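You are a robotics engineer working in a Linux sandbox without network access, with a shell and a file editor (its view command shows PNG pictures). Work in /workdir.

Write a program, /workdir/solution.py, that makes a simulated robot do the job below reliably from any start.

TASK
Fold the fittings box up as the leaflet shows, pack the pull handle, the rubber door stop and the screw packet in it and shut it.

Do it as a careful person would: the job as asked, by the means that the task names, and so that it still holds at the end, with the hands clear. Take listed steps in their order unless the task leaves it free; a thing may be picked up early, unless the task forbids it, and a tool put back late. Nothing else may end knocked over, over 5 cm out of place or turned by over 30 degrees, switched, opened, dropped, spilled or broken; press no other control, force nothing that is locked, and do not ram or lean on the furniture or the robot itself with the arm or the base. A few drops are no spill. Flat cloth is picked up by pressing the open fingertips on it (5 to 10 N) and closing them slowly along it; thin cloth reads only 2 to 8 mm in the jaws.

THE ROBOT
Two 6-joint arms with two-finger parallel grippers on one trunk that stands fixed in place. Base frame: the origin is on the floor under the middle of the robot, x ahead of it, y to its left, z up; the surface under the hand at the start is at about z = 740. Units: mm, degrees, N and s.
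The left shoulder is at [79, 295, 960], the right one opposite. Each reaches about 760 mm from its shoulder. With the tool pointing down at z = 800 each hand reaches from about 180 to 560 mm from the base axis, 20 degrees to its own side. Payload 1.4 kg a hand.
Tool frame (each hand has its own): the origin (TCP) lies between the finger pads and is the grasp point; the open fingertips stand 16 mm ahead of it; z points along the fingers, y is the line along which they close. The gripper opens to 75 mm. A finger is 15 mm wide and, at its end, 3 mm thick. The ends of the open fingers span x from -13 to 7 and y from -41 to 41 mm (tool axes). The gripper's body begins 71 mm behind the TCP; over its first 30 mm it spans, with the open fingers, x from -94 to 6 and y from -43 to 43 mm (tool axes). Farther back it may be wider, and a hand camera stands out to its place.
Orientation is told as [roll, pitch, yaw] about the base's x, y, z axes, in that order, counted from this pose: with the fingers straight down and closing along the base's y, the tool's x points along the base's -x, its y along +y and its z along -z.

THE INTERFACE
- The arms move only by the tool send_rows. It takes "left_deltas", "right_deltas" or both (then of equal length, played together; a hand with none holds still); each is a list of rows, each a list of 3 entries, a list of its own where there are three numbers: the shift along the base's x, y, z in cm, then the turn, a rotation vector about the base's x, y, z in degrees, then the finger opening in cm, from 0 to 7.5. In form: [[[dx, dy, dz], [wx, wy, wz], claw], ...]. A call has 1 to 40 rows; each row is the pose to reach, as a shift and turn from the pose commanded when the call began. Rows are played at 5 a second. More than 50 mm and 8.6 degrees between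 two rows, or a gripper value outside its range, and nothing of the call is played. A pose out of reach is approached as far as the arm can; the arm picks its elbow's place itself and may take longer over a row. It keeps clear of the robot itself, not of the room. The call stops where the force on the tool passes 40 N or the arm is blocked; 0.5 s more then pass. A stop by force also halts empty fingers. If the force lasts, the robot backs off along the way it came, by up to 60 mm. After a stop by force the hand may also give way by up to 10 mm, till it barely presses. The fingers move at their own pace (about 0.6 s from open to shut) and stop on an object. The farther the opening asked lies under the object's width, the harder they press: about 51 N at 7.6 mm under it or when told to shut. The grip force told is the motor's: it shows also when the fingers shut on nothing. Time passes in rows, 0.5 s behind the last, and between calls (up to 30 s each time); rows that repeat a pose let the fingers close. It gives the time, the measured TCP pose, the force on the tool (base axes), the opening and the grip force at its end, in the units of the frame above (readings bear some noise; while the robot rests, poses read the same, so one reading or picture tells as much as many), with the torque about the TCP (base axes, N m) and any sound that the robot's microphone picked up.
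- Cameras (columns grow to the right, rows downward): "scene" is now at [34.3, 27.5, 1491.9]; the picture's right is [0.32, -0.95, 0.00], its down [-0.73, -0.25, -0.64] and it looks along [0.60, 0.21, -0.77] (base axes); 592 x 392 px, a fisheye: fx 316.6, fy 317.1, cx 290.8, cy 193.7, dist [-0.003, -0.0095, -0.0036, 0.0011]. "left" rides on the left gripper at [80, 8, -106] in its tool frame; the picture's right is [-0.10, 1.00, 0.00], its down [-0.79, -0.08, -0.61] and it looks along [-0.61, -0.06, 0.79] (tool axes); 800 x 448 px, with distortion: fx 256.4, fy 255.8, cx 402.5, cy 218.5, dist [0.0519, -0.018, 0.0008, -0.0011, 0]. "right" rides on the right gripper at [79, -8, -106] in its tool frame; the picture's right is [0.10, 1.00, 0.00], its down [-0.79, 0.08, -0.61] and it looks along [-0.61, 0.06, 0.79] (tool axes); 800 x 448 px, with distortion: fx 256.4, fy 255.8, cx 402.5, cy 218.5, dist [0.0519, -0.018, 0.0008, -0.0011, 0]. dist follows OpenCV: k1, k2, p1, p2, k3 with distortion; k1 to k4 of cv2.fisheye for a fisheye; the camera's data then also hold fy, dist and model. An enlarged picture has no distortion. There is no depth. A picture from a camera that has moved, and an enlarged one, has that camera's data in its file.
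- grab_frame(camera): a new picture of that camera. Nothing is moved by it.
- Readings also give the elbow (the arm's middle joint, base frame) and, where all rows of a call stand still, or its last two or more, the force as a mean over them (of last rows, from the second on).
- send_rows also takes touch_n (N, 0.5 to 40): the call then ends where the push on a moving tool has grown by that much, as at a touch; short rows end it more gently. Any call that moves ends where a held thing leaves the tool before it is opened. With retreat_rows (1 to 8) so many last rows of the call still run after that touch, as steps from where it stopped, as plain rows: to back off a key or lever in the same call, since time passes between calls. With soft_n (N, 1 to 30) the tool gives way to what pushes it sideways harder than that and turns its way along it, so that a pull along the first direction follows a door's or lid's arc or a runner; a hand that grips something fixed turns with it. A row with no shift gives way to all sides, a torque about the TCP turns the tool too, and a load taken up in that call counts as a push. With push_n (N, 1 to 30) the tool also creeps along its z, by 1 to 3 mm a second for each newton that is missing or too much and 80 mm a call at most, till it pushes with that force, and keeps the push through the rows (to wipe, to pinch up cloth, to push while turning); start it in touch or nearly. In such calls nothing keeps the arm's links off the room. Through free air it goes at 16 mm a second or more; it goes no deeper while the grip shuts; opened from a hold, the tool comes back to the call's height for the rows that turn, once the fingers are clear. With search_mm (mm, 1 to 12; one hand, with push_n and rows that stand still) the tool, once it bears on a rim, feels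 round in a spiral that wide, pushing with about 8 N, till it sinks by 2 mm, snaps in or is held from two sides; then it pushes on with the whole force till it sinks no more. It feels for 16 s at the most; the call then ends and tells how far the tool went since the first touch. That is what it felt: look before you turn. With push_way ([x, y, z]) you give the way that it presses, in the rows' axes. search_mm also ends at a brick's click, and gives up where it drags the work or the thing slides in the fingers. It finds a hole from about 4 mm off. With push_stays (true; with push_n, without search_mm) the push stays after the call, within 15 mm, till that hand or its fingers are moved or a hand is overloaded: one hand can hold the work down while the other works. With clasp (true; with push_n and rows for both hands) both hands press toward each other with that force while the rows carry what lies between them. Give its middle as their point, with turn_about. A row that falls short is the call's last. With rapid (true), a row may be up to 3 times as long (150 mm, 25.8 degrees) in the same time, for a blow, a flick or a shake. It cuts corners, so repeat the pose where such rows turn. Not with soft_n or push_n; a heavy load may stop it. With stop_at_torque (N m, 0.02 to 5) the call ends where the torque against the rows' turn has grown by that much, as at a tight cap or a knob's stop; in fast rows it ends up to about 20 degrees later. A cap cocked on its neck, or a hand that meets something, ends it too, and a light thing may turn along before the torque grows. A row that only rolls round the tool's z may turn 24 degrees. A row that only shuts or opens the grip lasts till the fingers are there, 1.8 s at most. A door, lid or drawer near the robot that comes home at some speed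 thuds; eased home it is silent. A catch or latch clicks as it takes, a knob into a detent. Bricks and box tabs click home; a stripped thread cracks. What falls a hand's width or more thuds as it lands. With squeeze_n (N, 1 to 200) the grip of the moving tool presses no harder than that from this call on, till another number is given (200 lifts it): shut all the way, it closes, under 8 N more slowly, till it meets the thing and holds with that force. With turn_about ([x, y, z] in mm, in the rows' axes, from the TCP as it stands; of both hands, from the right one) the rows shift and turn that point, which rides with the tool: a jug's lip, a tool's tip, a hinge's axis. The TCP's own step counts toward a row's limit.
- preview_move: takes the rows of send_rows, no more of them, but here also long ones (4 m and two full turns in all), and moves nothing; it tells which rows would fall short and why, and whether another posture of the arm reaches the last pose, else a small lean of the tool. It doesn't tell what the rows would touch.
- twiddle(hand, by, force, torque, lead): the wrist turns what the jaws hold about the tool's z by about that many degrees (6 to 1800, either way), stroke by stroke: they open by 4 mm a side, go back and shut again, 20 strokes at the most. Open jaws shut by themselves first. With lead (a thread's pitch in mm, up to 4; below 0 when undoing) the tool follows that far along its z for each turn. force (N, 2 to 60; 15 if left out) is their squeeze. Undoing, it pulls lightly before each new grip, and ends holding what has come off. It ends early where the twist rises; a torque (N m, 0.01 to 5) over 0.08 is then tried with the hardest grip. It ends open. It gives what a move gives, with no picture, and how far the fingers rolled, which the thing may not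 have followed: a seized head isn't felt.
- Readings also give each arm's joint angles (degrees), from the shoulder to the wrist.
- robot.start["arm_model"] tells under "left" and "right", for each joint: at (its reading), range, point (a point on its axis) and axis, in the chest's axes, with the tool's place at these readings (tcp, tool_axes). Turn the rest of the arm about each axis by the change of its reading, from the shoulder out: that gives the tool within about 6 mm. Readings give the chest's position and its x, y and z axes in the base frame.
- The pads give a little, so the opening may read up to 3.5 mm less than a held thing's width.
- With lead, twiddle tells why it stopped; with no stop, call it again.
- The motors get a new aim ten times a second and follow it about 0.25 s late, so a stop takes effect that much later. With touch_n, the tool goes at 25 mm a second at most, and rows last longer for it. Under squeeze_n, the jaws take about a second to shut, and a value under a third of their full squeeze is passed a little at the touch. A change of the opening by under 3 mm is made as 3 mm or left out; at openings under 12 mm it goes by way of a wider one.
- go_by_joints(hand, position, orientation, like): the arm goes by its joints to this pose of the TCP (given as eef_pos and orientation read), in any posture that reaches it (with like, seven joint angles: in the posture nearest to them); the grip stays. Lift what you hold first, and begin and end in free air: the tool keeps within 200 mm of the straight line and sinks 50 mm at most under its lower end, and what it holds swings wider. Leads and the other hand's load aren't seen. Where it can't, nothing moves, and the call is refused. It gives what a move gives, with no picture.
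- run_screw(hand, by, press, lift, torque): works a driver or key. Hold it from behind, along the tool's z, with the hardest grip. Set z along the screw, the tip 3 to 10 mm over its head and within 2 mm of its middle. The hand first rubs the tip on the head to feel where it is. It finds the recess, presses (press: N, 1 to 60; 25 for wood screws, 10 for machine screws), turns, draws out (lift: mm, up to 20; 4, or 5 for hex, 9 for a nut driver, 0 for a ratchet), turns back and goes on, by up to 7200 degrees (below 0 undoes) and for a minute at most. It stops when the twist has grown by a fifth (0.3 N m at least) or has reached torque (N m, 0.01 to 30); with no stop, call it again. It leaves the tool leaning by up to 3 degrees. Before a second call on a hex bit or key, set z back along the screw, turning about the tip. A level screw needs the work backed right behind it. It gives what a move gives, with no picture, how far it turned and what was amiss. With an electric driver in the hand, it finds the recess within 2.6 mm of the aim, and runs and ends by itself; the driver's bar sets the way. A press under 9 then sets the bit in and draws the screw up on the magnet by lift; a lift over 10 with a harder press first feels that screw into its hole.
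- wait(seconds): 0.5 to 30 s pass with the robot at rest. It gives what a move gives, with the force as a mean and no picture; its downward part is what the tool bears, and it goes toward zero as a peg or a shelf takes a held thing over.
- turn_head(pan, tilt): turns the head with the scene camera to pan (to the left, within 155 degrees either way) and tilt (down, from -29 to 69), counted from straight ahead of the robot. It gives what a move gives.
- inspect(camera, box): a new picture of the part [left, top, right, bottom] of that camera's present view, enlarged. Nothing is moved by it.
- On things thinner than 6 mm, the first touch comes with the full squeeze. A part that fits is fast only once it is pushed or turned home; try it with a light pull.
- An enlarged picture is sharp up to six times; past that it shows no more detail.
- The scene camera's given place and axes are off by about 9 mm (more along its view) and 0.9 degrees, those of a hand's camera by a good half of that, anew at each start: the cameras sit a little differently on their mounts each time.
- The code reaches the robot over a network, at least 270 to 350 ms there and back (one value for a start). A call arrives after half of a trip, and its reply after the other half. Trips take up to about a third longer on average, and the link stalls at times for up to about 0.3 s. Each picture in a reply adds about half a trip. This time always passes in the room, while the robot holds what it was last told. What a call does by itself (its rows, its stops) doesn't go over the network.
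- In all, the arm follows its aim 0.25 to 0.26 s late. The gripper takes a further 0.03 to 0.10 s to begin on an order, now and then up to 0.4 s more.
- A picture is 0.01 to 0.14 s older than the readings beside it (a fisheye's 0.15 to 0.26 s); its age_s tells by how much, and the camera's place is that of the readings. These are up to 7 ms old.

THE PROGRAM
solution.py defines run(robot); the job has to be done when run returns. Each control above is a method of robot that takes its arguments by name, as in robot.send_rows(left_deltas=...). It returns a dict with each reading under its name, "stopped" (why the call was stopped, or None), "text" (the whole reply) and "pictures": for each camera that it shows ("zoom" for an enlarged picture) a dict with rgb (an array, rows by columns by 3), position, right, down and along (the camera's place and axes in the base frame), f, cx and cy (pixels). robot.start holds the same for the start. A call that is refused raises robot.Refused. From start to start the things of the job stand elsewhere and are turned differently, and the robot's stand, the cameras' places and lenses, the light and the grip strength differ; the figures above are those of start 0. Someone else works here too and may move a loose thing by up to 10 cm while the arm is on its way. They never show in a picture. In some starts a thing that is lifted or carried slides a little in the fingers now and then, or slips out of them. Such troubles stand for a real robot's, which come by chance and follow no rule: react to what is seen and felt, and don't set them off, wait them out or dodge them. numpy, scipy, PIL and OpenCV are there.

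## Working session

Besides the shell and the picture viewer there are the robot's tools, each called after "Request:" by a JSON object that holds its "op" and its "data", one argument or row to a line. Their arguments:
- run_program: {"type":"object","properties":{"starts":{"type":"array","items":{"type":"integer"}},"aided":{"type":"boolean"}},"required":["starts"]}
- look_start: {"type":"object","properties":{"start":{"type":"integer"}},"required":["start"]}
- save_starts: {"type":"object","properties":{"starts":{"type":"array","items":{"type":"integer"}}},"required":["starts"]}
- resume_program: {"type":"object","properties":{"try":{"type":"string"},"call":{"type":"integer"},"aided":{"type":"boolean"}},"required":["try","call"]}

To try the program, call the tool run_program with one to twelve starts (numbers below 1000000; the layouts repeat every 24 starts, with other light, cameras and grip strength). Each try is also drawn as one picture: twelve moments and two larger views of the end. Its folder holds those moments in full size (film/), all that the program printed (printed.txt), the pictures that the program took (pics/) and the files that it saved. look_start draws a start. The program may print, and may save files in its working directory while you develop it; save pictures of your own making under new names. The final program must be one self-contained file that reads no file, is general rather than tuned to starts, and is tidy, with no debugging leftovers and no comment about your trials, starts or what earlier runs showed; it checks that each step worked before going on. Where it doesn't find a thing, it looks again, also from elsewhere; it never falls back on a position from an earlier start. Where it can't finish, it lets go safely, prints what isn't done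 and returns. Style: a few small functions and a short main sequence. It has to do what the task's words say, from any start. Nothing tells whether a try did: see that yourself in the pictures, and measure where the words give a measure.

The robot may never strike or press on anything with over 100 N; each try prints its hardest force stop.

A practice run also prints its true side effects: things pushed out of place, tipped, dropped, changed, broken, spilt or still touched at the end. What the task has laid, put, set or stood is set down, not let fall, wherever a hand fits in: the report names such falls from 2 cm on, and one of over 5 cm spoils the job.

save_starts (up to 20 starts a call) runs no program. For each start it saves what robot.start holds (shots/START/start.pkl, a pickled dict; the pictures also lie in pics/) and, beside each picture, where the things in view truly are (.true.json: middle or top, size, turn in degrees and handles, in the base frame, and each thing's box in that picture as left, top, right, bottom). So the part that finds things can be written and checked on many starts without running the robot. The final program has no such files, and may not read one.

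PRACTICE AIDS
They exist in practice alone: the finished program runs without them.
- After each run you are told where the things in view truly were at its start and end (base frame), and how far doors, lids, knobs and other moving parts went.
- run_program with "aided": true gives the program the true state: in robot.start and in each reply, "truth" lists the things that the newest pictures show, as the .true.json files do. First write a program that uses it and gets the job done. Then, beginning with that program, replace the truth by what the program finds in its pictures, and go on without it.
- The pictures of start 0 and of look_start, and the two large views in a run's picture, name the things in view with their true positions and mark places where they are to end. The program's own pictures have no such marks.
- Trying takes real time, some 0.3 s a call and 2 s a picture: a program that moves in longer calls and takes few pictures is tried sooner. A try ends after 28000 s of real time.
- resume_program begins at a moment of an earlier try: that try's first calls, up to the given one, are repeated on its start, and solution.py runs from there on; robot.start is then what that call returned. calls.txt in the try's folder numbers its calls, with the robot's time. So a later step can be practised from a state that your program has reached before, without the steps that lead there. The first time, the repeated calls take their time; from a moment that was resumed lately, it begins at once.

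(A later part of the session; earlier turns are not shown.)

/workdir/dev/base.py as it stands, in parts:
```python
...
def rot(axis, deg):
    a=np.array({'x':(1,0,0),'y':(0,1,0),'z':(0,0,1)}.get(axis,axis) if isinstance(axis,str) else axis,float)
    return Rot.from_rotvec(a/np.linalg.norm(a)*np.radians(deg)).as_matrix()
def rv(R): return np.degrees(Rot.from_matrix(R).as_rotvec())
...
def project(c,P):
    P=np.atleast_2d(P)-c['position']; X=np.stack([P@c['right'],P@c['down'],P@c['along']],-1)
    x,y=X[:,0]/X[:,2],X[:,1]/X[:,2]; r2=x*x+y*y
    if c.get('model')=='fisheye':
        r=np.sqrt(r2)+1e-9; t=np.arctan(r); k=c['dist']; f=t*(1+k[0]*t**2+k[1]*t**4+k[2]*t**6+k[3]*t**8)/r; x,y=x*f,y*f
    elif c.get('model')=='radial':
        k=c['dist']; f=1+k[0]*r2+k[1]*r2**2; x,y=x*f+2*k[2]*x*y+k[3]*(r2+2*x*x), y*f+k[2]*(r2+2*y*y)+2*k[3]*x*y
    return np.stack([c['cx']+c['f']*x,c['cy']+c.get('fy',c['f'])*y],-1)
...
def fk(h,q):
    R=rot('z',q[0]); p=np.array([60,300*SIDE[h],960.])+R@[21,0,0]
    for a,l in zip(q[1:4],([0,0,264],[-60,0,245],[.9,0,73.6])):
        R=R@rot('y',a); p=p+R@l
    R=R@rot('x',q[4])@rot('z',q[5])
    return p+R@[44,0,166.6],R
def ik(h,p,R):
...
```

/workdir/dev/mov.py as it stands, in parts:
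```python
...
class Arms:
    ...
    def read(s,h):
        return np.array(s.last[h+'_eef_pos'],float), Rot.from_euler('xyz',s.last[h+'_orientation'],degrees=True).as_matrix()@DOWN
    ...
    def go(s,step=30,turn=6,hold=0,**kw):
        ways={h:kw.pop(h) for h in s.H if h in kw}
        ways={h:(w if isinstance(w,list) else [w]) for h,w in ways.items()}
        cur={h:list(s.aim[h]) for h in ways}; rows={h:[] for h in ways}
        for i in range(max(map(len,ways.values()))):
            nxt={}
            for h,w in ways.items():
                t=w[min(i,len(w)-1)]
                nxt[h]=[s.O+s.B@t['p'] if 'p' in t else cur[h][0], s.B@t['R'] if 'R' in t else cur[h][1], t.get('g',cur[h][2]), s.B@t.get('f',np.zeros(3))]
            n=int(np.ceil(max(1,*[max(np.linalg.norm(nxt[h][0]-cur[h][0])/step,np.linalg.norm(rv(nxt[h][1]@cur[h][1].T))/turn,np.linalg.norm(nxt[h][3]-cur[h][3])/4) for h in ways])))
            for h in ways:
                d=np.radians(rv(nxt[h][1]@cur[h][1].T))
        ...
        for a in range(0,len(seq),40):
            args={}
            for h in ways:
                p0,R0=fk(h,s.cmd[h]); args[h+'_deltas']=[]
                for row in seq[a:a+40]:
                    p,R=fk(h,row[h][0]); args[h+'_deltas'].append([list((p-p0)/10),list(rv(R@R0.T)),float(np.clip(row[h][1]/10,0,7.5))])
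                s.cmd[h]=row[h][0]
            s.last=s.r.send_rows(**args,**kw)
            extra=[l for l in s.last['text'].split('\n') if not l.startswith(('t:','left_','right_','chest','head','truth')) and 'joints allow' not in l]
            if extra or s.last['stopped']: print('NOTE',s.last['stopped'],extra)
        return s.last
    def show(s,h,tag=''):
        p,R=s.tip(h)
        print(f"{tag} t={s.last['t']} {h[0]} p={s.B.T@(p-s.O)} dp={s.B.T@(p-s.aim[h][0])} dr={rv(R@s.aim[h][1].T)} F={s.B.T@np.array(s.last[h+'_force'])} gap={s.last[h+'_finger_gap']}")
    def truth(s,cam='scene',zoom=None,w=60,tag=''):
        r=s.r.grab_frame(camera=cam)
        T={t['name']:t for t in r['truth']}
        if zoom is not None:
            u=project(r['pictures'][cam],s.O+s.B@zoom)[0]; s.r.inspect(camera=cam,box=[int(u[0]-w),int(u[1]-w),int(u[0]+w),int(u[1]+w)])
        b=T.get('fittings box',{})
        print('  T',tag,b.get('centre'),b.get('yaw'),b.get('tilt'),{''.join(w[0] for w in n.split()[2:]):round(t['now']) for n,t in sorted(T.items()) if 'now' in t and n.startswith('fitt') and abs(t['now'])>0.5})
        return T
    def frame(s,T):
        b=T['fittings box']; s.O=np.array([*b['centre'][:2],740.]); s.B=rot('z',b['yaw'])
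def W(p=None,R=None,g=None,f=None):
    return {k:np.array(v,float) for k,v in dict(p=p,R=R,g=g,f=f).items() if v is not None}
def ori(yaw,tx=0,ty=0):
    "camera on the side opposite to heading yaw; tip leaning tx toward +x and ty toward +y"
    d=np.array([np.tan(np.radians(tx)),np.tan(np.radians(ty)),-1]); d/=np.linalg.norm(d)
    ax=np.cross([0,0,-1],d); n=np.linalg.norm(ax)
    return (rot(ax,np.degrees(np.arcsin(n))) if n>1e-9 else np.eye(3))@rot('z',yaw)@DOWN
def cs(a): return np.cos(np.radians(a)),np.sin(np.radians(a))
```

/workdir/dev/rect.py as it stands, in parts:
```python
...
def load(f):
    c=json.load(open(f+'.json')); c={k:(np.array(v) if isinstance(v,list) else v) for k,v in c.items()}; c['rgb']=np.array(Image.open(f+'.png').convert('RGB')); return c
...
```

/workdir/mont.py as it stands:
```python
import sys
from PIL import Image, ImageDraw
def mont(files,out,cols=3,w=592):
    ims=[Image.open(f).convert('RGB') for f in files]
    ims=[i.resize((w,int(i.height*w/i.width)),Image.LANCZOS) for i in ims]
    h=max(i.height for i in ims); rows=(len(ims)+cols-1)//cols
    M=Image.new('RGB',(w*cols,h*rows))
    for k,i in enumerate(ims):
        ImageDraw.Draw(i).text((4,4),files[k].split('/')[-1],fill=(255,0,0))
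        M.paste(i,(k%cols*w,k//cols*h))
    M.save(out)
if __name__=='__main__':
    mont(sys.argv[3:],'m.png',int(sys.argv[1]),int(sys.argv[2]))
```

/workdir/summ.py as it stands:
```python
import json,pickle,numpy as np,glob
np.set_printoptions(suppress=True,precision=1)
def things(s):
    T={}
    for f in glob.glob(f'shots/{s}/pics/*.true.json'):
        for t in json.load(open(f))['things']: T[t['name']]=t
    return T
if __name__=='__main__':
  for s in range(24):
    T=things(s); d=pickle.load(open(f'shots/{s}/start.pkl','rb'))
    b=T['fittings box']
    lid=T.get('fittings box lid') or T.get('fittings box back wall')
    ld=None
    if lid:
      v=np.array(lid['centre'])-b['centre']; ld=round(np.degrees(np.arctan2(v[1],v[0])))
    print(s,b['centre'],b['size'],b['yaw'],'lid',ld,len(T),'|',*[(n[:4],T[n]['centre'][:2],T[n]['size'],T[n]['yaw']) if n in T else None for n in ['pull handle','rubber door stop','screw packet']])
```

```bash
cd /workdir; R=$(ls -d runs/* | tail -1); python3 mont.py 4 440 $(ls $R/pics/*right.png | sed -n '2,6p;9,10p;12p;15p;18,19p') $R/pics/*zoom.png; head -24 $R/printed.txt
```

```text
  T  [447.0, -42.0, 741.0] 2.0 0 {}
right hand would fall short: row 2 (row 2: joint 4 at its end (1 is at the shoulder); short by 372.0 mm and 0.0 degrees; no clear posture reaches the last pose from here)
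 t=6.3 l p=[-0.5 73.5 97.6] dp=[-0.5  3.5 -2.4] dr=[0.4 0.2 0.9] F=[-5.2  3.8  0.2] gap=75.0
 t=6.3 r p=[-175.3  -44.1   97.4] dp=[-5.3 -4.1 -2.6] dr=[-0.7  1.4 -1. ] F=[ 1.3  3.2 -1.1] gap=0.0
 t=8.0 l p=[-5.7 53.8 21.4] dp=[-5.7  3.8 -3.6] dr=[0.7 1.1 0.7] F=[ 0.6 -0.3  2. ] gap=75.0
 t=8.0 r p=[-177.6  -49.2   17.8] dp=[-7.6 -9.2 -7.2] dr=[-2.1  1.5  0.2] F=[-0.1  1.2  2.8] gap=0.0
 t=9.0 l p=[ 1.3 49.3 24.2] dp=[ 1.3 -0.7 -0.8] dr=[-0.2 -0.4 -0.2] F=[-4.1  3.3  1. ] gap=75.0
 t=9.0 r p=[-170.2  -40.9   24.6] dp=[-0.2 -0.9 -0.4] dr=[-0.2 -0.  -0. ] F=[-1.  -0.1 -3.3] gap=0.0
 t=11.4 l p=[-2.3 50.9  4.4] dp=[-2.3  0.9  2.4] dr=[0.4 0.7 0.4] F=[-1.  -0.1 21.8] gap=74.8
 t=11.4 r p=[-174.6  -46.8   -0.8] dp=[-4.6 -6.8 -0.8] dr=[-1.1  0.5 -0. ] F=[-5.8 -1.1 14.8] gap=0.0
  T  [447.0, -43.0, 741.0] 2.0 0 {}
NOTE stopped in row 5 (right hand): the force on the tool passed its limit at 44 N (the readings are from after the stop); the commanded pose is now the measured one ['stops so far: 1, the hardest at 44 N', 'stopped in row 5 (right hand): the force on the tool passed its limit at 44 N (the readings are from after the stop); the commanded pose is now the measured one']
 t=13.6 r p=[-170.   -46.5    2.4] dp=[-20.   -6.5   2.4] dr=[-2.6  1.   0.9] F=[0.1 0.5 1.1] gap=0.0
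  T  [447.0, -43.0, 741.0] 2.0 0 {}
NOTE None ['stops so far: 1, the hardest at 44 N']
 t=16.4 r p=[-166.2  -41.4   27.5] dp=[-16.4  -1.4  10.4] dr=[-0.2 -0.2  0.4] F=[-0.5  1.4 -3.2] gap=0.0
  T  [447.0, -43.0, 741.0] 2.0 0 {}
NOTE None ['stops so far: 1, the hardest at 44 N']
 t=18.9 r p=[-168.1  -50.6   20.5] dp=[-36.4 -10.6  -2.7] dr=[-2.1  3.5  1. ] F=[-0.8 -0.5 -3.3] gap=0.0
  T  [447.0, -43.0, 741.0] 2.0 0 {}
NOTE None ['stops so far: 1, the hardest at 44 N']
60 t=20.8 r p=[-159.1  -49.8   28.7] dp=[-36.1  -9.8  -2.4] dr=[-1.9  3.6  1.1] F=[-0.8  1.  -2.8] gap=0.0
  T  [447.0, -43.0, 741.0] 2.0 0 {}
NOTE None ['stops so far: 1, the hardest at 44 N']
```

View /workdir/m.png

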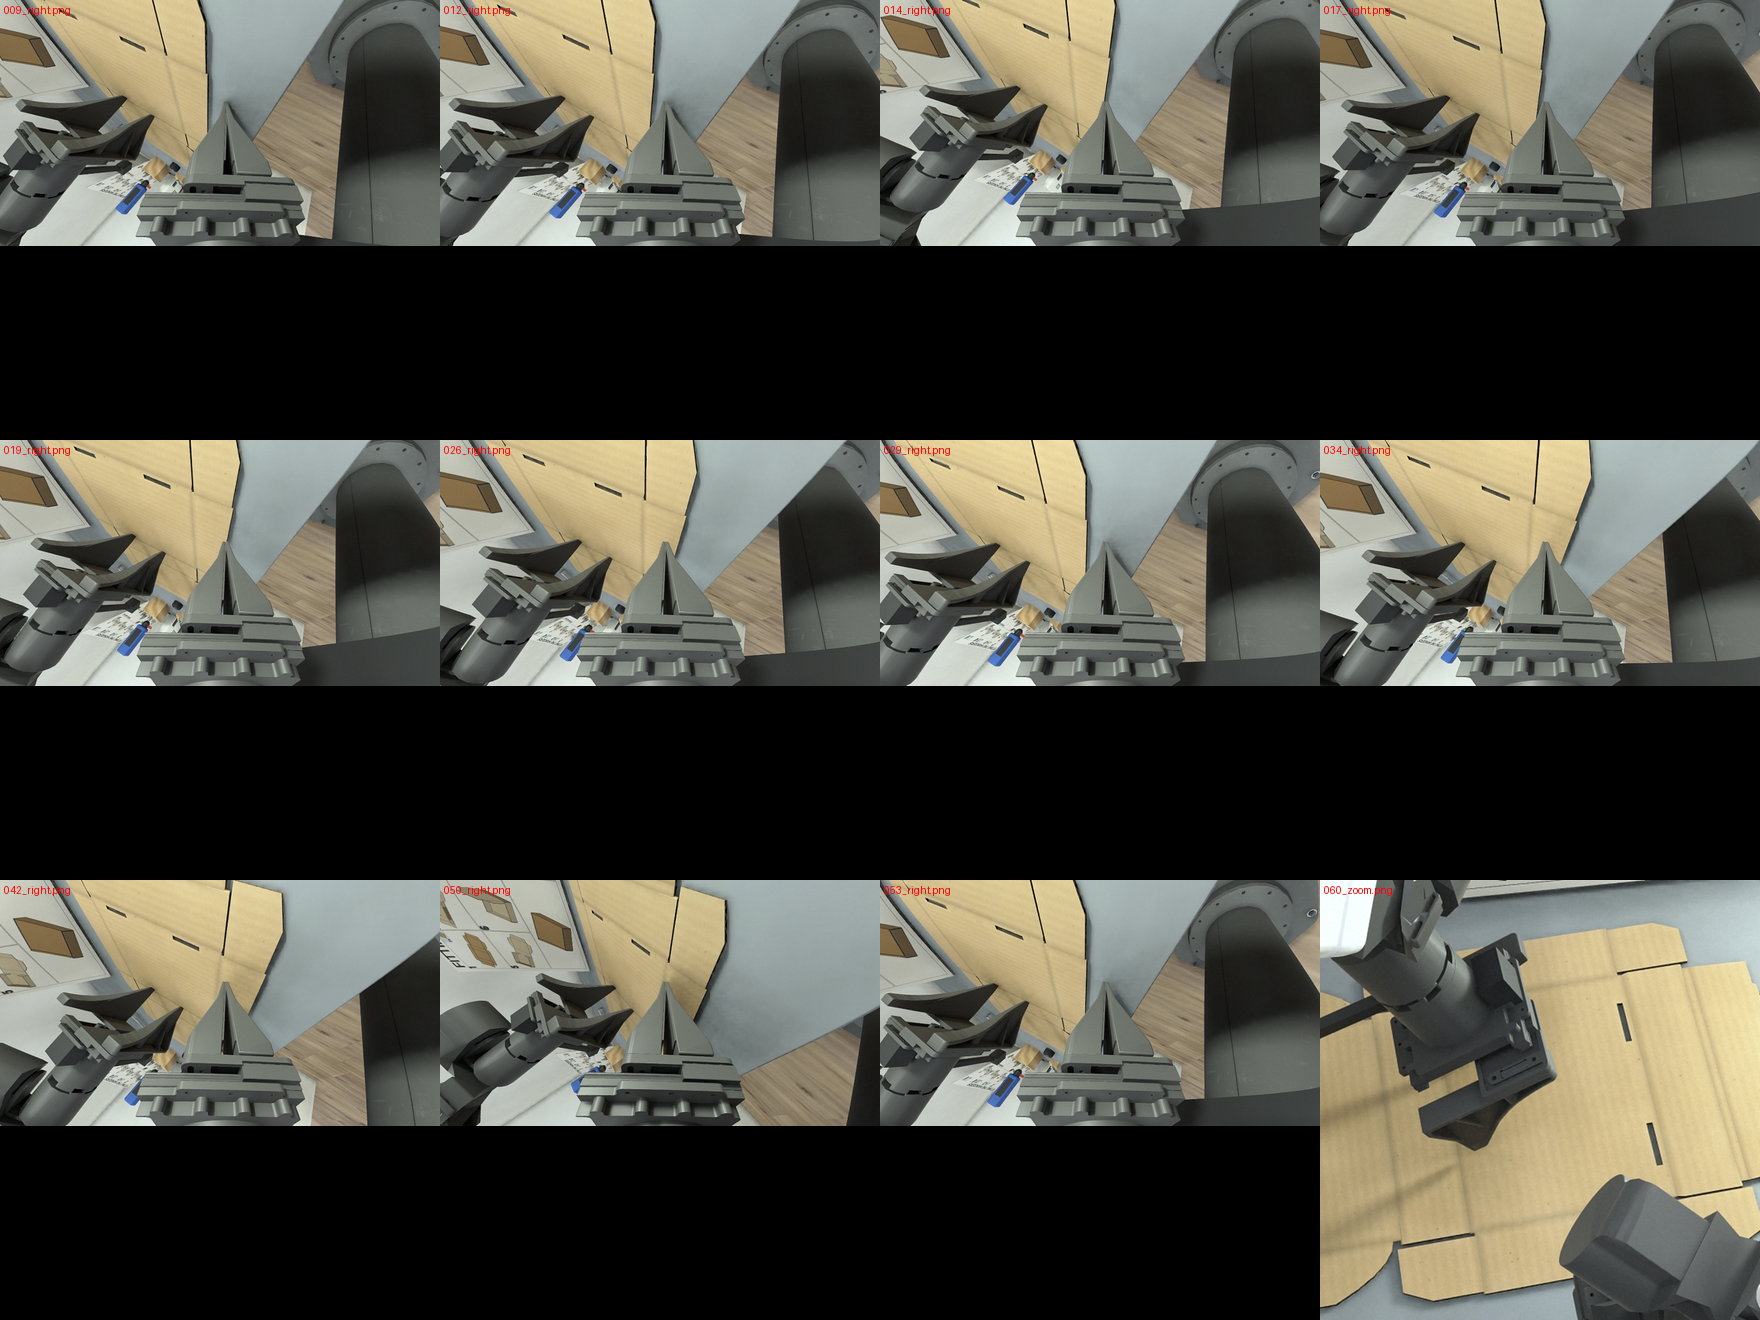

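```bash
cd /workdir/dev; cat > dims.py <<'E'
import sys; sys.path.insert(0,'..')
import os; os.chdir('..')
from summ import *
from collections import defaultdict
D=defaultdict(list)
for s in range(24):
    T=things(s)
    if 'fittings box lid' not in T or 'fittings box inner wall' not in T: continue
    c=np.array(T['fittings box']['centre'][:2]); v=np.array(T['fittings box lid']['centre'][:2])-T['fittings box inner wall']['centre'][:2]; v/=np.linalg.norm(v); u=np.array([v[1],-v[0]])
    for n,t in T.items():
        if 'pivot' in t and n.startswith('fitt'):
            D[n.replace('left ','').replace('right ','')].append([f((np.array(t[k][:2])-c)@a) for k in ('pivot','centre') for f,a in ((abs,u),(float,v))])
for n,v in D.items(): print(n,len(v),np.mean(v,0))
E
python3 dims.py
cat > pnp.py <<'E'
import pickle,glob
from base import *
from scipy.optimize import least_squares
from scipy.ndimage import map_coordinates
HALF=[(0,310),(81,310),(92,268.7),(97.5,268.7),(97.5,262.5),(138,247.5),(138,178),(129,159),(117,143),(105,134),(97.5,133),(97.5,126),(104,131),(139,131),(149,111),(149,73.5),(150.5,73.5),(150.5,-73.5),(147.5,-73.5),(147.5,-113),(138,-131),(104,-131),(99,-133),(96.5,-178),(72,-178),(71,-181),(39,-181),(38,-178),(0,-178)]
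OUT=np.array(HALF+[(-x,y) for x,y in HALF[::-1]],float)
def samples(poly,step=6):
    P,T=[],[]
    for a,b in zip(poly,poly[1:]):
        L=np.linalg.norm(b-a)
        if L<11: continue
        n=int(L/step)
        for k in range(n): P.append(a+(b-a)*(k+.5)/n); T.append((b-a)/L)
    return np.array(P),np.array(T)
def cardness(rgb):
    f=cv2.GaussianBlur(rgb.astype(np.float32),(0,0),.7); return (f[...,0]-f[...,2])
def moved(c,x,about):
    R=Rot.from_rotvec(np.radians(x[3:6])).as_matrix(); d=dict(c)
    d['position']=about+x[:3]+R@(c['position']-about)
    for k in ('right','down','along'): d[k]=R@c[k]
    return d
def boxpose(T):
    M={'':(0,0),' lid':(0,197.4),' inner wall':(0,-157),' left side':(-126,0),' right side':(126,0),' front wall':(0,-101.4),' back wall':(0,101),' lid flap':(0,288.8),' wall top':(0,-129.4)}
    A=np.array([v for k,v in M.items() if 'fittings box'+k in T])@[1,1j]; B=np.array([T['fittings box'+k]['centre'][:2] for k in M if 'fittings box'+k in T])@[1,1j]
    r=((B-B.mean())*np.conj(A-A.mean())).sum(); r/=abs(r); o=B.mean()-r*A.mean()
    return np.array([o.real,o.imag,740]),rot('z',np.degrees(np.angle(r)))
def fit(c,O,B,about):
    P,T=samples(OUT); P=np.c_[P,np.full(len(P),3)]@B.T+O; N=np.c_[-T[:,1],T[:,0],0*T[:,0]]@B.T
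    im=cardness(c['rgb']); x=np.zeros(6); g=c['rgb'].astype(float).mean(2)
    for w in (30,20,12,6,4,3):
        d=moved(c,x,about); u=project(d,P); n=project(d,P+N)-u; t=project(d,P+np.cross(N,[0,0,1]))-u
        m=np.c_[-t[:,1],t[:,0]]; m/=np.linalg.norm(m,axis=1)[:,None]; n=m*np.sign((m*n).sum(1))[:,None]
        Z=(P-d['position']); ok=(Z@d['along']>.45*np.linalg.norm(Z,axis=1))&(u>3).all(1)&(u<[im.shape[1]-4,im.shape[0]-4]).all(1)
        s=np.arange(-w-1,w+1.01,.25); L=u[:,None]+s[None,:,None]*n[:,None]
        v=map_coordinates(im,[L[...,1],L[...,0]],order=1,mode='nearest'); e=v[:,:-8]-v[:,8:]; k=e.argmax(1); ok&=e.max(1)>20
        hit=u+n*s[4:-4][k][:,None]
        f=lambda y:np.r_[((project(moved(c,y,about),P[ok])-hit[ok])*n[ok]).sum(1),y/[10,10,10,4,4,4]]
        r=least_squares(f,x,loss='cauchy',f_scale=w/6); x=r.x
    return x,np.median(np.abs(r.fun)),ok.sum(),hit[ok]
if __name__=='__main__':
  for f in sorted(glob.glob('../runs/005*/log.pkl')):
    _,pics=pickle.load(open(f,'rb')); T={t['name']:t for p in pics for t in p[3]}; O,B=boxpose(T); print(f); ims=[]
    for H in ('left','right'):
      for h,(p,R),c,_ in pics:
        if h!=H: continue
        tip=p+R@[3,0,16]; x,res,n,hit=fit(c,O,B,tip)
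        print(h[0],ik(h,p,R).round(),'dtip',x[:3],'drot',x[3:],'| tool',R.T@x[:3],R.T@x[3:],round(res,2),n)
E
python3 pnp.py
```

```text
fittings box front wall 16 [   0.3  -76.8    0.3 -101.3]
fittings box side 21 [101.6  -0.1 126.3  -0.2]
fittings box wall top 16 [   0.3 -125.7    0.3 -129.3]
fittings box front ear 24 [ 126.7  -73.3  126.1 -102.6]
fittings box inner wall 16 [   0.4 -132.6    0.3 -156.7]
fittings box back wall 15 [  0.3  76.4   0.3 101.2]
fittings box back ear 17 [126.6  73.1 126.  100.6]
fittings box lid wing 20 [ 96.9 197.3 115.7 200.2]
fittings box lid flap 13 [  0.4 268.5   0.4 288.7]
fittings box lid 16 [  0.3 125.6   0.3 197.2]
../runs/005_start10/log.pkl
l [  0.  11. 127.  10.  33.   2.] dtip [ 14.1 -45.6 -30. ] drot [  1.4 -10.5  -0.6] | tool [  3.1 -21.   52.2] [-1.1 -8.2  6.7] 0.52 111
l [-40.   4. 118.  38.  -5.  47.] dtip [ 0.6 -0.4 -6.9] drot [1.  1.4 1.2] | tool [ 0.8 -1.6  6.7] [ 1.1  1.5 -1.1] 0.24 160
l [-40.   7. 118.  45.  -8.  34.] dtip [ 0.9 -2.  -4.1] drot [1.3 1.2 0.8] | tool [-1.9 -0.6  4.2] [ 0.8  1.7 -0.5] 0.25 112
l [-21.  13. 107.  46.  30.   2.] dtip [ 2.9 -4.7 -1.5] drot [1.  1.7 0.8] | tool [-4.  -1.5  3.8] [-0.5  1.4 -1.6] 0.25 153
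l [-26.  43.  64.  66.  -7.  54.] dtip [-0.9 -0.9 -3.2] drot [0.8 1.5 1.4] | tool [-0.8 -1.6  3. ] [ 1.4  1.3 -1.2] 0.24 156
l [-32.  30.  93.  37. -17.  -6.] dtip [ 6.9  1.7 -8.4] drot [0.6 1.6 0.9] | tool [-2.   1.8 10.6] [-0.2  1.9 -0.4] 0.22 94
l [-29.  37.  83.  36. -16.  35.] dtip [ 2.1 -1.9 -5.1] drot [1.  1.5 0.8] | tool [-1.6 -1.5  5.4] [ 0.8  1.8 -0.2] 0.25 72
l [-35.   2. 126.  28. -13.  -2.] dtip [ 4.3  0.1 -5.3] drot [1.1 1.4 1.1] | tool [-1.1  1.1  6.7] [-0.6  1.9 -0.6] 0.25 198
r [ 24.  49.  53.  73.   5. -11.] dtip [ 7.1 -4.6 -5. ] drot [-4.   0.3 -1.3] | tool [-2.8 -7.2  6. ] [3.2 2.6 0.8] 0.24 109
r [ 21.  24. 105.  20.   5. -64.] dtip [ 4.3 -3.6 -6.7] drot [-2.4  0.8 -2.8] | tool [ 4.3 -0.9  7.6] [-0.2  3.6  1.2] 0.24 102
r [ 25.  20.  99.  39.  -7. -31.] dtip [ 7.8 -8.1 -9.2] drot [-3.5  1.  -2.2] | tool [  6.2 -10.1   8.5] [1.7 3.6 1.3] 0.24 127
r [ 22.  21. 102.  43. -23.  21.] dtip [  5.3  -6.5 -14.2] drot [-4.6  1.7 -1.5] | tool [ -3.9 -12.5  10. ] [4.6 1.2 1.9] 0.24 118
r [ 9. 41. 65. 66. -6. 15.] dtip [ 4.  -4.  -8.9] drot [-3.8  2.1 -1.4] | tool [-3.5 -4.8  8.7] [4.1 1.5 1.2] 0.22 116
r [ 13.   3. 128.  33. -23.  -2.] dtip [  5.8  -8.4 -12.2] drot [-3.8  2.2 -2.1] | tool [  0.1 -13.7   8.1] [3.6 2.4 2.2] 0.24 168
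r [ 23.  34.  82.  48. -10.  -0.] dtip [ 6.8 -7.2 -8.8] drot [-4.   1.3 -2.1] | tool [ -0.9 -10.7   7.7] [3.6 2.5 1.6] 0.24 115
r [  9.  34.  84.  47. -18. -59.] dtip [ 3.1 -0.5 -8.1] drot [-3.4  2.  -2. ] | tool [ 2.7 -2.5  7.8] [-0.   4.   1.8] 0.23 147
../runs/005_start12/log.pkl
l [  0.  11. 128.  10.  33.   2.] dtip [ 0.2 -3.3 -4. ] drot [-1.9  3.6  0.8] | tool [ 1.9 -0.9  4.7] [ 1.3  2.1 -3.4] 0.24 145
l [-40.   4. 118.  38.  -5.  47.] dtip [ 0.6 10.4 -8.4] drot [0.3 3.5 1.6] | tool [11.6 -1.   6.5] [ 3.1  1.2 -1.9] 0.24 147
l [-40.   7. 118.  45.  -8.  34.] dtip [-0.2  8.4 -6.8] drot [0.2 2.9 1.5] | tool [8.5 0.7 6.6] [ 2.7  1.4 -1.4] 0.26 195
l [-21.  13. 107.  46.  30.   2.] dtip [-1.1  2.6 -2.6] drot [-0.2  3.6  1.3] | tool [2.6 2.7 0.8] [ 1.2  2.  -3. ] 0.24 176
l [-26.  43.  64.  66.  -7.  54.] dtip [-0.6  8.9 -5.4] drot [-0.3  3.7  2.1] | tool [8.8 0.1 5.7] [ 3.7  0.7 -1.9] 0.24 168
l [-31.  30.  93.  37. -17.  -6.] dtip [ 2.4  9.5 -9.3] drot [-0.5  3.4  1.3] | tool [ 5.2  7.2 10.2] [ 1.3  3.3 -1.1] 0.24 122
l [-29.  37.  83.  36. -16.  35.] dtip [ 0.1  8.3 -9. ] drot [-0.5  3.3  1.1] | tool [8.9 0.1 8.4] [ 2.9  1.7 -1.1] 0.25 111
l [-35.   3. 125.  28. -13.  -2.] dtip [ 1.4  8.7 -9.2] drot [-0.2  3.1  1.3] | tool [6.9 6.5 8.6] [ 1.1  2.9 -1.3] 0.24 208
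r [ 24.  49.  53.  73.   5. -10.] dtip [5.7 2.9 1. ] drot [-0.3  0.   3.1] | tool [-6.3 -0.9 -0.5] [-0.  -0.2 -3.2] 0.23 148
r [ 21.  24. 105.  20.   5. -64.] dtip [1.4 5.1 2.3] drot [-1.7  0.1  2.5] | tool [-5.4 -1.6 -0.8] [-0.3  0.2 -3. ] 0.23 136
r [ 25.  20.  99.  39.  -7. -32.] dtip [6.3 1.5 0.1] drot [-1.3 -0.6  2.9] | tool [-4.3 -4.4  2. ] [ 0.1  0.5 -3.2] 0.24 165
r [ 22.  21. 103.  43. -23.  21.] dtip [ 3.  -1.5 -4.5] drot [-0.4 -1.9  2.7] | tool [-2.6 -3.5  3.5] [ 0.4 -0.4 -3.3] 0.22 203
r [ 9. 40. 66. 66. -6. 15.] dtip [ 2.7 -0.5 -0. ] drot [-0.2 -1.   3. ] | tool [-2.8 -0.3  0.3] [-0.2 -0.6 -3.1] 0.25 120
r [ 13.   4. 127.  33. -23.  -1.] dtip [ 4.5 -1.9 -1.9] drot [-0.6 -1.6  2.4] | tool [-3.2 -3.8  1.6] [ 0.3 -0.3 -2.9] 0.24 214
r [23. 34. 83. 48. -9. -0.] dtip [ 5.6 -1.6 -0.1] drot [-0.6 -1.   2.9] | tool [-4.3 -3.8  0.7] [ 0.1 -0.2 -3.1] 0.23 149
r [  8.  34.  84.  47. -19. -59.] dtip [5.7 6.3 2.1] drot [-0.8 -0.7  3. ] | tool [-8.  -3.2  1.5] [-0.4  0.3 -3.2] 0.22 179
../runs/005_start46/log.pkl
l [  0.  11. 128.   9.  32.   2.] dtip [ 5.7 -3.  -4.2] drot [-0.3  2.3  1.5] | tool [-2.5  1.   7.2] [-0.5  1.2 -2.4] 0.24 112
l [-40.   4. 118.  38.  -5.  46.] dtip [ 1.8  2.  -7.1] drot [0.7 0.7 1.9] | tool [ 3.1 -0.2  6.9] [ 0.3  1.3 -1.6] 0.24 154
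l [-40.   7. 118.  45.  -8.  34.] dtip [ 2.7  1.1 -6. ] drot [0.9 0.5 1.4] | tool [0.7 1.5 6.4] [ 0.2  1.2 -1.2] 0.25 181
l [-21.  13. 108.  46.  30.   3.] dtip [ 2.4 -1.3 -6. ] drot [1.2 1.6 1.3] | tool [-1.2  2.9  5.8] [-0.8  1.1 -1.9] 0.26 161
l [-26.  44.  63.  66.  -6.  53.] dtip [ 2.2  1.9 -6.5] drot [0.8 1.1 1.9] | tool [1.4 1.3 6.8] [ 1.   1.3 -1.7] 0.25 188
l [-31.  30.  93.  36. -17.  -6.] dtip [ 7.   4.9 -7.6] drot [0.5 1.4 1.6] | tool [-1.1  5.  10.2] [-0.5  1.8 -1.1] 0.23 89
l [-29.  37.  84.  36. -16.  35.] dtip [ 3.4  1.4 -6.9] drot [0.3 0.8 1.6] | tool [1.1 0.3 7.8] [ 0.2  1.4 -1.2] 0.21 72
l [-35.   3. 126.  27. -13.  -2.] dtip [ 5.9  4.1 -6.3] drot [0.6 0.8 1.7] | tool [0.1 5.1 8.1] [-0.7  1.3 -1.2] 0.24 140
r [ 24.  49.  53.  72.   5. -10.] dtip [ 9.1  3.1 -8.7] drot [-1.3  0.7  2.2] | tool [-8.5 -1.6  9.6] [ 0.5  1.1 -2.4] 0.24 106
r [ 21.  24. 105.  20.   5. -64.] dtip [ 9.6  8.3 -7.2] drot [-2.3  0.7  1.7] | tool [-7.8 -3.5 11.9] [-0.8  1.3 -2.5] 0.24 99
r [ 25.  20.  99.  39.  -7. -32.] dtip [10.1  2.9 -7.4] drot [-2.2 -0.1  1.7] | tool [-4.3 -6.  10.5] [ 0.5  1.6 -2.2] 0.23 128
r [ 22.  21. 103.  43. -23.  21.] dtip [  7.9  -0.1 -13.5] drot [-1.3 -0.4  2.3] | tool [-6.8 -6.6 12.4] [ 1.1  0.8 -2.3] 0.23 133
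r [10. 40. 66. 66. -6. 15.] dtip [  6.2  -0.3 -10.6] drot [-0.7  0.4  2.4] | tool [-5.1 -1.3 11.2] [ 0.5  0.7 -2.4] 0.23 95
r [ 12.   4. 127.  33. -23.  -1.] dtip [ 10.    0.7 -10.3] drot [-1.5 -0.1  1.7] | tool [-6.6 -6.4 11.1] [ 0.9  1.  -1.8] 0.22 170
r [ 22.  33.  83.  47. -10.  -0.] dtip [10.4  0.1 -9.7] drot [-1.4  0.1  2. ] | tool [-6.4 -6.  11.2] [ 0.6  1.  -2.2] 0.22 115
r [  9.  33.  84.  47. -18. -59.] dtip [ 8.3 11.  -6.1] drot [-1.6 -0.   2.1] | tool [-9.5 -3.4 11.1] [-0.3  1.3 -2.3] 0.25 165
```

```bash
cd /workdir/dev; cat > cal.py <<'E'
from pnp import *
import os
if not os.path.exists('cal.pkl'):
  D={}
  for f in sorted(glob.glob('../runs/005*/log.pkl')):
    log,pics=pickle.load(open(f,'rb')); T={t['name']:t for p in pics for t in p[3]}; O,B=boxpose(T)
    for i,(h,(p,R),c,_) in enumerate(pics):
        tip=p+R@[3,0,16]; x,res,n,hit=fit(c,O,B,tip); L=log[2+8*(i//2)][1][h]
        if res<.3: D.setdefault((f,h),[]).append((ik(h,p,R),x,L[0]-L[1]))
  pickle.dump(D,open('cal.pkl','wb'))
D=pickle.load(open('cal.pkl','rb'))
def J6(h,q):
    def t(q): p,R=fk(h,q); return p+R@[3,0,16],R
    p,R=t(q); return np.array([np.r_[t(q+e*.01)[0]-p,rv(t(q+e*.01)[1]@R.T)]/.01 for e in np.eye(6)]).T
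def grav(h,q):
    def U(q):
        R=np.eye(3); p=np.zeros(3); u=0
        for a,l,m in zip(q[1:4],([0,0,264],[-60,0,245],[.9,0,73.6]),(1.47,.98,.47)):
            R=R@rot('y',a); u+=m*(p+R@l*.5)[2]; p=p+R@l
        R=R@rot('x',q[4])@rot('z',q[5])
        return (u+.4*(p+R@[0,0,35])[2]+.6*(p+R@[10,0,100])[2])*9.81e-3
    return np.array([(U(q+e*.01)-U(q))/np.radians(.01) for e in np.eye(6)])
for (f,h),L in D.items():
    A=[];y=[];w=np.array([1,1,1,4,4,4])
    for q,x,e in L:
        J=J6(h,q); R=fk(h,q)[1]; g=-grav(h,q)
        M=np.zeros((6,6)); M[:3,:3]=R; M[3:,3:]=R; M[:3,3:]=np.array([np.cross(R[:,k],R@[-77,0,122])*np.pi/180 for k in range(3)]).T
        A.append(np.c_[J,M,(J*g)[:,1:4],(J*np.tanh(g/.05))[:,3:]]*w[:,None]); y.append(x*w)
    A=np.vstack(A);y=np.hstack(y); sd=np.r_[[1,1,1,2,2,2],[3]*3,[.4]*3,[.2]*3,[.5]*3]
    z=np.linalg.solve(A.T@A+np.diag(sd**-2.),A.T@y); r=(y-A@z).reshape(-1,6)/w
    np.set_printoptions(precision=2)
    print(h,'off',z[:6],'cam',z[6:12],'sag',z[12:15],'play',z[15:],'\n   res',r.std(0))
E
python3 cal.py
python3 - <<'E'
s=open('mov.py').read()
a=s.index("        cur={h:list(s.aim[h])"); b=s.index("        out={}")
s=s[:a]+'''        keys=[{h:list(s.aim[h]) for h in ways}]; S=[0]; dirs=[]
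        for i in range(max(map(len,ways.values()))):
            cur=keys[-1]; nxt={}
            for h,w in ways.items():
                t=w[min(i,len(w)-1)]
                nxt[h]=[s.O+s.B@t['p'] if 'p' in t else cur[h][0], s.B@t['R'] if 'R' in t else cur[h][1], t.get('g',cur[h][2]), s.B@t.get('f',np.zeros(3))]
            d=[np.r_[nxt[h][0]-cur[h][0],5*rv(nxt[h][1]@cur[h][1].T),2*(nxt[h][3]-cur[h][3])] for h in ways]
            S.append(S[-1]+max(.01,*map(np.linalg.norm,d))); d=np.hstack(d); dirs.append(d/(np.linalg.norm(d)+1e-9)); keys.append(nxt)
        S=np.array(S); vc=np.array([4]+[min(step,6/(np.linalg.norm(a-b)+1e-6)) for a,b in zip(dirs,dirs[1:])]+[1])
        rows={h:[] for h in ways}; x=0
        while x<S[-1]:
            for _ in range(10): x+=min(step,np.sqrt(vc**2+2*np.where(S>x,7,14)*abs(S-x)).min())/10
            i=min(np.searchsorted(S,x),len(S)-1); k=min(1,(x-S[i-1])/(S[i]-S[i-1]))
            for h in ways:
                A,B=keys[i-1][h],keys[i][h]
                w=[a+(b-a)*k for a,b in zip(A,B)]; w[1]=Rot.from_rotvec(np.radians(rv(B[1]@A[1].T))*k).as_matrix()@A[1]; rows[h].append(w)
        cur=keys[-1]
'''+s[b:]
s=s.replace("'truth'))","'truth','stops so far'))").replace("print('NOTE',s.last['stopped'],extra)","""print('NOTE',extra)
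            if 'commanded pose is now the measured' in s.last['text']:
                for h in ways: s.cmd[h]=s.q(h); s.aim[h][:2]=s.tip(h); s.sg[h]*=0
                break""")
open('mov.py','w').write(s)
E
cat > e3.py <<'E'
def run(robot):
    import os; print(os.getcwd())
    b=Arms(robot); robot.turn_head(pan=-10,tilt=65); b.frame(b.truth())
    def fing(p,R,**k): return W(np.array(p)-R@[0,37.5,0],R,**k)
    R=ori(90,12,15)
    b.go(left=W([0,70,100],ori(-70,0,-25),75),right=fing([-160,-40,100],R,g=75)); b.show('left'); b.show('right')
    b.go(left=W([40,70,25],ori(-90,0,-25)),right=fing([-160,-40,25],R)); b.show('left'); b.show('right')
    b.go(step=8,left=[W([40,70,2]),W(f=[0,0,-15])],right=[fing([-160,-40,0],R),W(f=[0,0,-1])]); b.show('left'); b.show('right')
    b.truth('right')
    b.go(step=5,right=[fing([-150,-40,0],R),W(f=[3,0,0])]); b.show('right'); b.truth('right')
    def arc(a,r): c,s=cs(a); return [-101.5-r*c-2*s,-40,r*s]
    b.go(step=4,right=[fing(arc(a,50),R,f=[3,0,0]) for a in (5,10,15,20)]); b.show('right'); b.truth('right')
    b.go(step=4,right=[fing(arc(a,r),R,f=[f,0,0]) for a,r,f in ((25,44,2),(30,38,1),(40,36,0))]); b.show('right'); b.truth('right')
    for top in (60,90,120,150):
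        b.go(step=14,right=[fing(arc(a,36),ori(90,max(12,a-100),15)) for a in range(40,top+1,10)]); b.show('right',top); b.truth('right')
        b.go(step=14,right=[fing(arc(a,36),ori(90,max(12,a-100),15)) for a in range(top,19,-10)]); b.truth('right')
    robot.wait(seconds=10); b.truth('scene',zoom=[0,0,0])
E
cd ..; cat dev/base.py dev/mov.py dev/e3.py > solution.py
```

```text
right off [ 0.64  3.24 -1.08  1.31  3.36  1.58] cam [-4.27 -2.93  1.4   0.34  0.24  0.18] sag [-0.14 -0.1   0.11] play [0.19 0.03 0.1 ] 
   res [0.78 2.59 0.96 0.23 0.23 0.14]
left off [ 0.31  1.49 -1.13  1.94 -0.23 -0.66] cam [-4.91 -1.05  5.76  0.08  0.19  0.01] sag [-0.07 -0.07  0.13] play [ 0.12 -0.   -0.02] 
   res [0.76 1.1  1.91 0.18 0.22 0.21]
left off [ 1.26  0.84 -1.2   3.04  1.4  -0.67] cam [-0.4   2.7   8.4   0.47  0.27 -0.13] sag [-0.03 -0.06  0.2 ] play [ 0.19 -0.01 -0.23] 
   res [1.2  2.41 1.22 0.22 0.28 0.16]
right off [ 0.62  0.22 -0.2  -0.33  0.75 -2.54] cam [-3.71 -2.98  0.4  -0.54 -0.14  0.01] sag [-0.03  0.09  0.13] play [-0.06  0.08 -0.01] 
   res [0.99 1.27 0.66 0.2  0.16 0.14]
left off [ 0.35  0.24 -0.63  1.31 -0.33 -1.17] cam [-4.19  1.18  7.94 -0.09  0.23 -0.09] sag [0.01 0.01 0.1 ] play [ 0.09 -0.01 -0.05] 
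   res [0.88 1.25 0.88 0.15 0.25 0.16]
right off [ 0.64  1.45 -0.75  0.32  0.98 -1.84] cam [-7.13 -3.68  6.85 -0.2   0.35  0.07] sag [-0.05 -0.    0.12] play [ 0.02  0.11 -0.06] 
   res [0.6  1.93 0.77 0.2  0.18 0.17]
```

Request:
{"op": "run_program", "data": {
  "starts": [12],
  "aided": true
}}

```text
start 12: the program ran to its end; ended at 55 s after 31 calls; force stops 0; side effects: fit box back is still touched; picture: runs/007_start12/film.png
truly, at the start (base frame, mm): fittings box middle [447.0, -42.0, 741.0], turned 2.0 degrees; pull handle middle [635.0, 328.0, 750.0], turned 116.0 degrees; fittings box inside top [447.0, -41.0, 743.0], turned 2.0 degrees; rubber door stop middle [421.0, 350.0, 750.0], turned -3.0 degrees; screw packet middle [433.0, -299.0, 750.0], turned 149.0 degrees; fittings box left lid wing middle [324.0, 153.0, 741.0], turned to 0.0 degrees (shut 90.0, open 0.0); fittings box left side middle [321.0, -47.0, 741.0], turned to 0.0 degrees (shut 90.0, open 0.0); fittings box left back ear middle [317.0, 54.0, 741.0], turned to 0.0 degrees (shut 90.0, open 0.0); fittings box left front ear middle [325.0, -149.0, 741.0], turned to -0.0 degrees (shut 90.0, open 0.0); fittings box lid middle [440.0, 155.0, 741.0], turned to 0.0 degrees (shut 90.0, open 0.0); fittings box lid flap middle [436.0, 246.0, 741.0], turned to 0.0 degrees (shut 90.0, open 0.0); fittings box back wall middle [443.0, 59.0, 741.0], turned to -0.0 degrees (shut 90.0, open 0.0); fittings box front wall middle [451.0, -144.0, 741.0], turned to -0.0 degrees (shut 90.0, open 0.0); fittings box wall top middle [452.0, -171.0, 741.0], turned to -0.0 degrees (shut 90.0, open 0.0); fittings box inner wall middle [453.0, -199.0, 741.0], turned to -0.0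 degrees (shut 90.0, open 0.0); fittings box right lid wing middle [555.0, 162.0, 741.0], turned to 0.0 degrees (shut 90.0, open 0.0)
truly, at the end (base frame, mm): fittings box middle [449.0, -43.0, 741.0], turned 3.0 degrees; pull handle middle [635.0, 328.0, 750.0], turned 116.0 degrees; fittings box inside top [449.0, -42.0, 743.0], turned 3.0 degrees; rubber door stop middle [421.0, 350.0, 750.0], turned -3.0 degrees; screw packet middle [433.0, -299.0, 750.0], turned 149.0 degrees; fittings box back wall middle [445.0, 58.0, 741.0], turned to 0.0 degrees (shut 90.0, open 0.0); fittings box left side middle [323.0, -49.0, 742.0], turned to -0.0 degrees (shut 90.0, open 0.0); fittings box left front ear middle [328.0, -151.0, 742.0], turned to -0.0 degrees (shut 90.0, open 0.0); fittings box right back ear middle [571.0, 63.0, 742.0], turned to 0.0 degrees (shut 90.0, open 0.0); fittings box right side middle [575.0, -37.0, 742.0], turned to 0.0 degrees (shut 90.0, open 0.0); fittings box lid middle [440.0, 154.0, 741.0], turned to 0.0 degrees (shut 90.0, open 0.0); fittings box front wall middle [454.0, -144.0, 742.0], turned to -0.0 degrees (shut 90.0, open 0.0); fittings box wall top middle [455.0, -172.0, 742.0], turned to -0.0 degrees (shut 90.0, open 0.0); fittings box right lid wing middle [556.0, 162.0, 742.0], turned to 0.0 degrees (shut 90.0, open 0.0); fittings box left back ear middle [319.0, 52.0, 742.0], turned to 0.0 degrees (shut 90.0, open 0.0); fittings box inner wall middle [457.0, -200.0, 742.0], turned to 0.0 degrees (shut 90.0, open 0.0)
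truly, parts that move: fittings box left lid wing turns from 90 (shut) to 0 (open) degrees: 0 at the start, 0 to 0 on the way, 0 at the end; fittings box left side turns from 90 (shut) to 0 (open) degrees: 0 at the start, 0 to 0 on the way, -0 at the end; fittings box left back ear turns from 90 (shut) to 0 (open) degrees: 0 at the start, 0 to 0 on the way, 0 at the end; fittings box left front ear turns from 90 (shut) to 0 (open) degrees: -0 at the start, -0 to -0 on the way, -0 at the end; fittings box lid turns from 90 (shut) to 0 (open) degrees: 0 at the start, 0 to 0 on the way, 0 at the end; fittings box lid flap turns from 90 (shut) to 0 (open) degrees: 0 at the start, 0 to 0 on the way, 0 at the end; fittings box back wall turns from 90 (shut) to 0 (open) degrees: -0 at the start, -0 to -0 on the way, 0 at the end; fittings box front wall turns from 90 (shut) to 0 (open) degrees: -0 at the start, -0 to -0 on the way, -0 at the end
/workdir/runs/007_start12
  T  [447.0, -42.0, 741.0] 2.0 0 {}
 t=6.7 l p=[ 0.2 70.8 99.5] dp=[ 0.2  0.8 -0.5] dr=[-0.1 -0.1 -0.2] F=[-5.4  3.7  0.3] gap=75.0
 t=6.7 r p=[-125.7  -41.7  105.8] dp=[-2.4 -0.7 -1.8] dr=[-0.   0.5 -0.1] F=[ 2.3  2.9 -0.7] gap=75.0
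 t=9.1 l p=[38.5 69.3 26. ] dp=[-1.5 -0.7  1. ] dr=[-0.1 -0.1 -0.2] F=[-5.3  1.9  1.5] gap=75.0
 t=9.1 r p=[-125.5  -43.9   30.2] dp=[-2.2 -2.9 -2.4] dr=[-0.5  0.4 -0.2] F=[0.1 0.6 2.7] gap=75.0
 t=11.5 l p=[37.9 70.6  3.9] dp=[-2.1  0.6  1.9] dr=[ 0.4  0.1 -0.6] F=[-3.2  0.6 19.6] gap=74.8
 t=11.5 r p=[-129.1  -45.4    7.8] dp=[-5.8 -4.4  0.3] dr=[-0.7  1.   0.1] F=[-1.5 -0.   9.5] gap=74.8
  T  [447.0, -42.0, 741.0] 2.0 0 {}
 t=13.6 r p=[-126.4  -46.2    6.9] dp=[-13.2  -5.3  -0.6] dr=[-1.   2.9 -0.2] F=[-9.2 -2.1  9.1] gap=75.0
  T  [447.0, -42.0, 741.0] 2.0 0 {}
 t=15.9 r p=[-94.3 -39.2  30.8] dp=[18.1  1.8  6.1] dr=[ 0.6 -3.8 -0.2] F=[-0.7  0.2 -2.1] gap=75.0
  T  [448.0, -43.0, 741.0] 3.0 0 {}
 t=18.4 r p=[-96.2 -41.2  28.4] dp=[-2.5 -0.2 -2.3] dr=[0.1 0.4 0.1] F=[-3.5 -2.4  0.8] gap=75.0
  T  [448.0, -43.0, 741.0] 3.0 0 {}
60 t=20.0 r p=[-86.5 -41.9  36.5] dp=[-2.  -1.  -2.2] dr=[ 0.   0.2 -0.1] F=[-0.5 -0.3 -2. ] gap=75.0
  T  [449.0, -43.0, 741.0] 3.0 0 {}
  T  [449.0, -43.0, 741.0] 3.0 0 {}
90 t=24.1 r p=[-68.8 -42.7  41.2] dp=[-2.1 -1.7 -2.4] dr=[-0.2  0.6  0.2] F=[-3.8 -2.   0.4] gap=75.0
  T  [449.0, -43.0, 741.0] 3.0 0 {}
  T  [449.0, -43.0, 741.0] 3.0 0 {}
120 t=29.4 r p=[-51.4 -43.3  41.7] dp=[-1.5 -1.7 -1.9] dr=[-0.4  0.7 -0.2] F=[ 3.7  1.5 -1.4] gap=75.0
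  T  [449.0, -43.0, 741.0] 3.0 0 {}
  T  [449.0, -43.0, 741.0] 3.0 0 {}
150 t=37.8 r p=[-49.1 -46.6  43.5] dp=[-2.1 -3.6 -2.8] dr=[-0.6  0.6 -0.2] F=[0.9 0.8 2.4] gap=75.0
  T  [449.0, -43.0, 741.0] 3.0 0 {}
  T  [449.0, -43.0, 741.0] 3.0 0 {}
  T  [449.0, -43.0, 741.0] 3.0 0 {}
```

```bash
cd /workdir; R=$(ls -d runs/* | tail -1); python3 mont.py 4 440 $(ls $R/pics/*right.png | sed -n '2,13p'); head -14 $R/printed.txt
```

```text
/workdir/runs/007_start12
  T  [447.0, -42.0, 741.0] 2.0 0 {}
 t=6.7 l p=[ 0.2 70.8 99.5] dp=[ 0.2  0.8 -0.5] dr=[-0.1 -0.1 -0.2] F=[-5.4  3.7  0.3] gap=75.0
 t=6.7 r p=[-125.7  -41.7  105.8] dp=[-2.4 -0.7 -1.8] dr=[-0.   0.5 -0.1] F=[ 2.3  2.9 -0.7] gap=75.0
 t=9.1 l p=[38.5 69.3 26. ] dp=[-1.5 -0.7  1. ] dr=[-0.1 -0.1 -0.2] F=[-5.3  1.9  1.5] gap=75.0
 t=9.1 r p=[-125.5  -43.9   30.2] dp=[-2.2 -2.9 -2.4] dr=[-0.5  0.4 -0.2] F=[0.1 0.6 2.7] gap=75.0
 t=11.5 l p=[37.9 70.6  3.9] dp=[-2.1  0.6  1.9] dr=[ 0.4  0.1 -0.6] F=[-3.2  0.6 19.6] gap=74.8
 t=11.5 r p=[-129.1  -45.4    7.8] dp=[-5.8 -4.4  0.3] dr=[-0.7  1.   0.1] F=[-1.5 -0.   9.5] gap=74.8
  T  [447.0, -42.0, 741.0] 2.0 0 {}
 t=13.6 r p=[-126.4  -46.2    6.9] dp=[-13.2  -5.3  -0.6] dr=[-1.   2.9 -0.2] F=[-9.2 -2.1  9.1] gap=75.0
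  T  [447.0, -42.0, 741.0] 2.0 0 {}
 t=15.9 r p=[-94.3 -39.2  30.8] dp=[18.1  1.8  6.1] dr=[ 0.6 -3.8 -0.2] F=[-0.7  0.2 -2.1] gap=75.0
  T  [448.0, -43.0, 741.0] 3.0 0 {}
 t=18.4 r p=[-96.2 -41.2  28.4] dp=[-2.5 -0.2 -2.3] dr=[0.1 0.4 0.1] F=[-3.5 -2.4  0.8] gap=75.0
```

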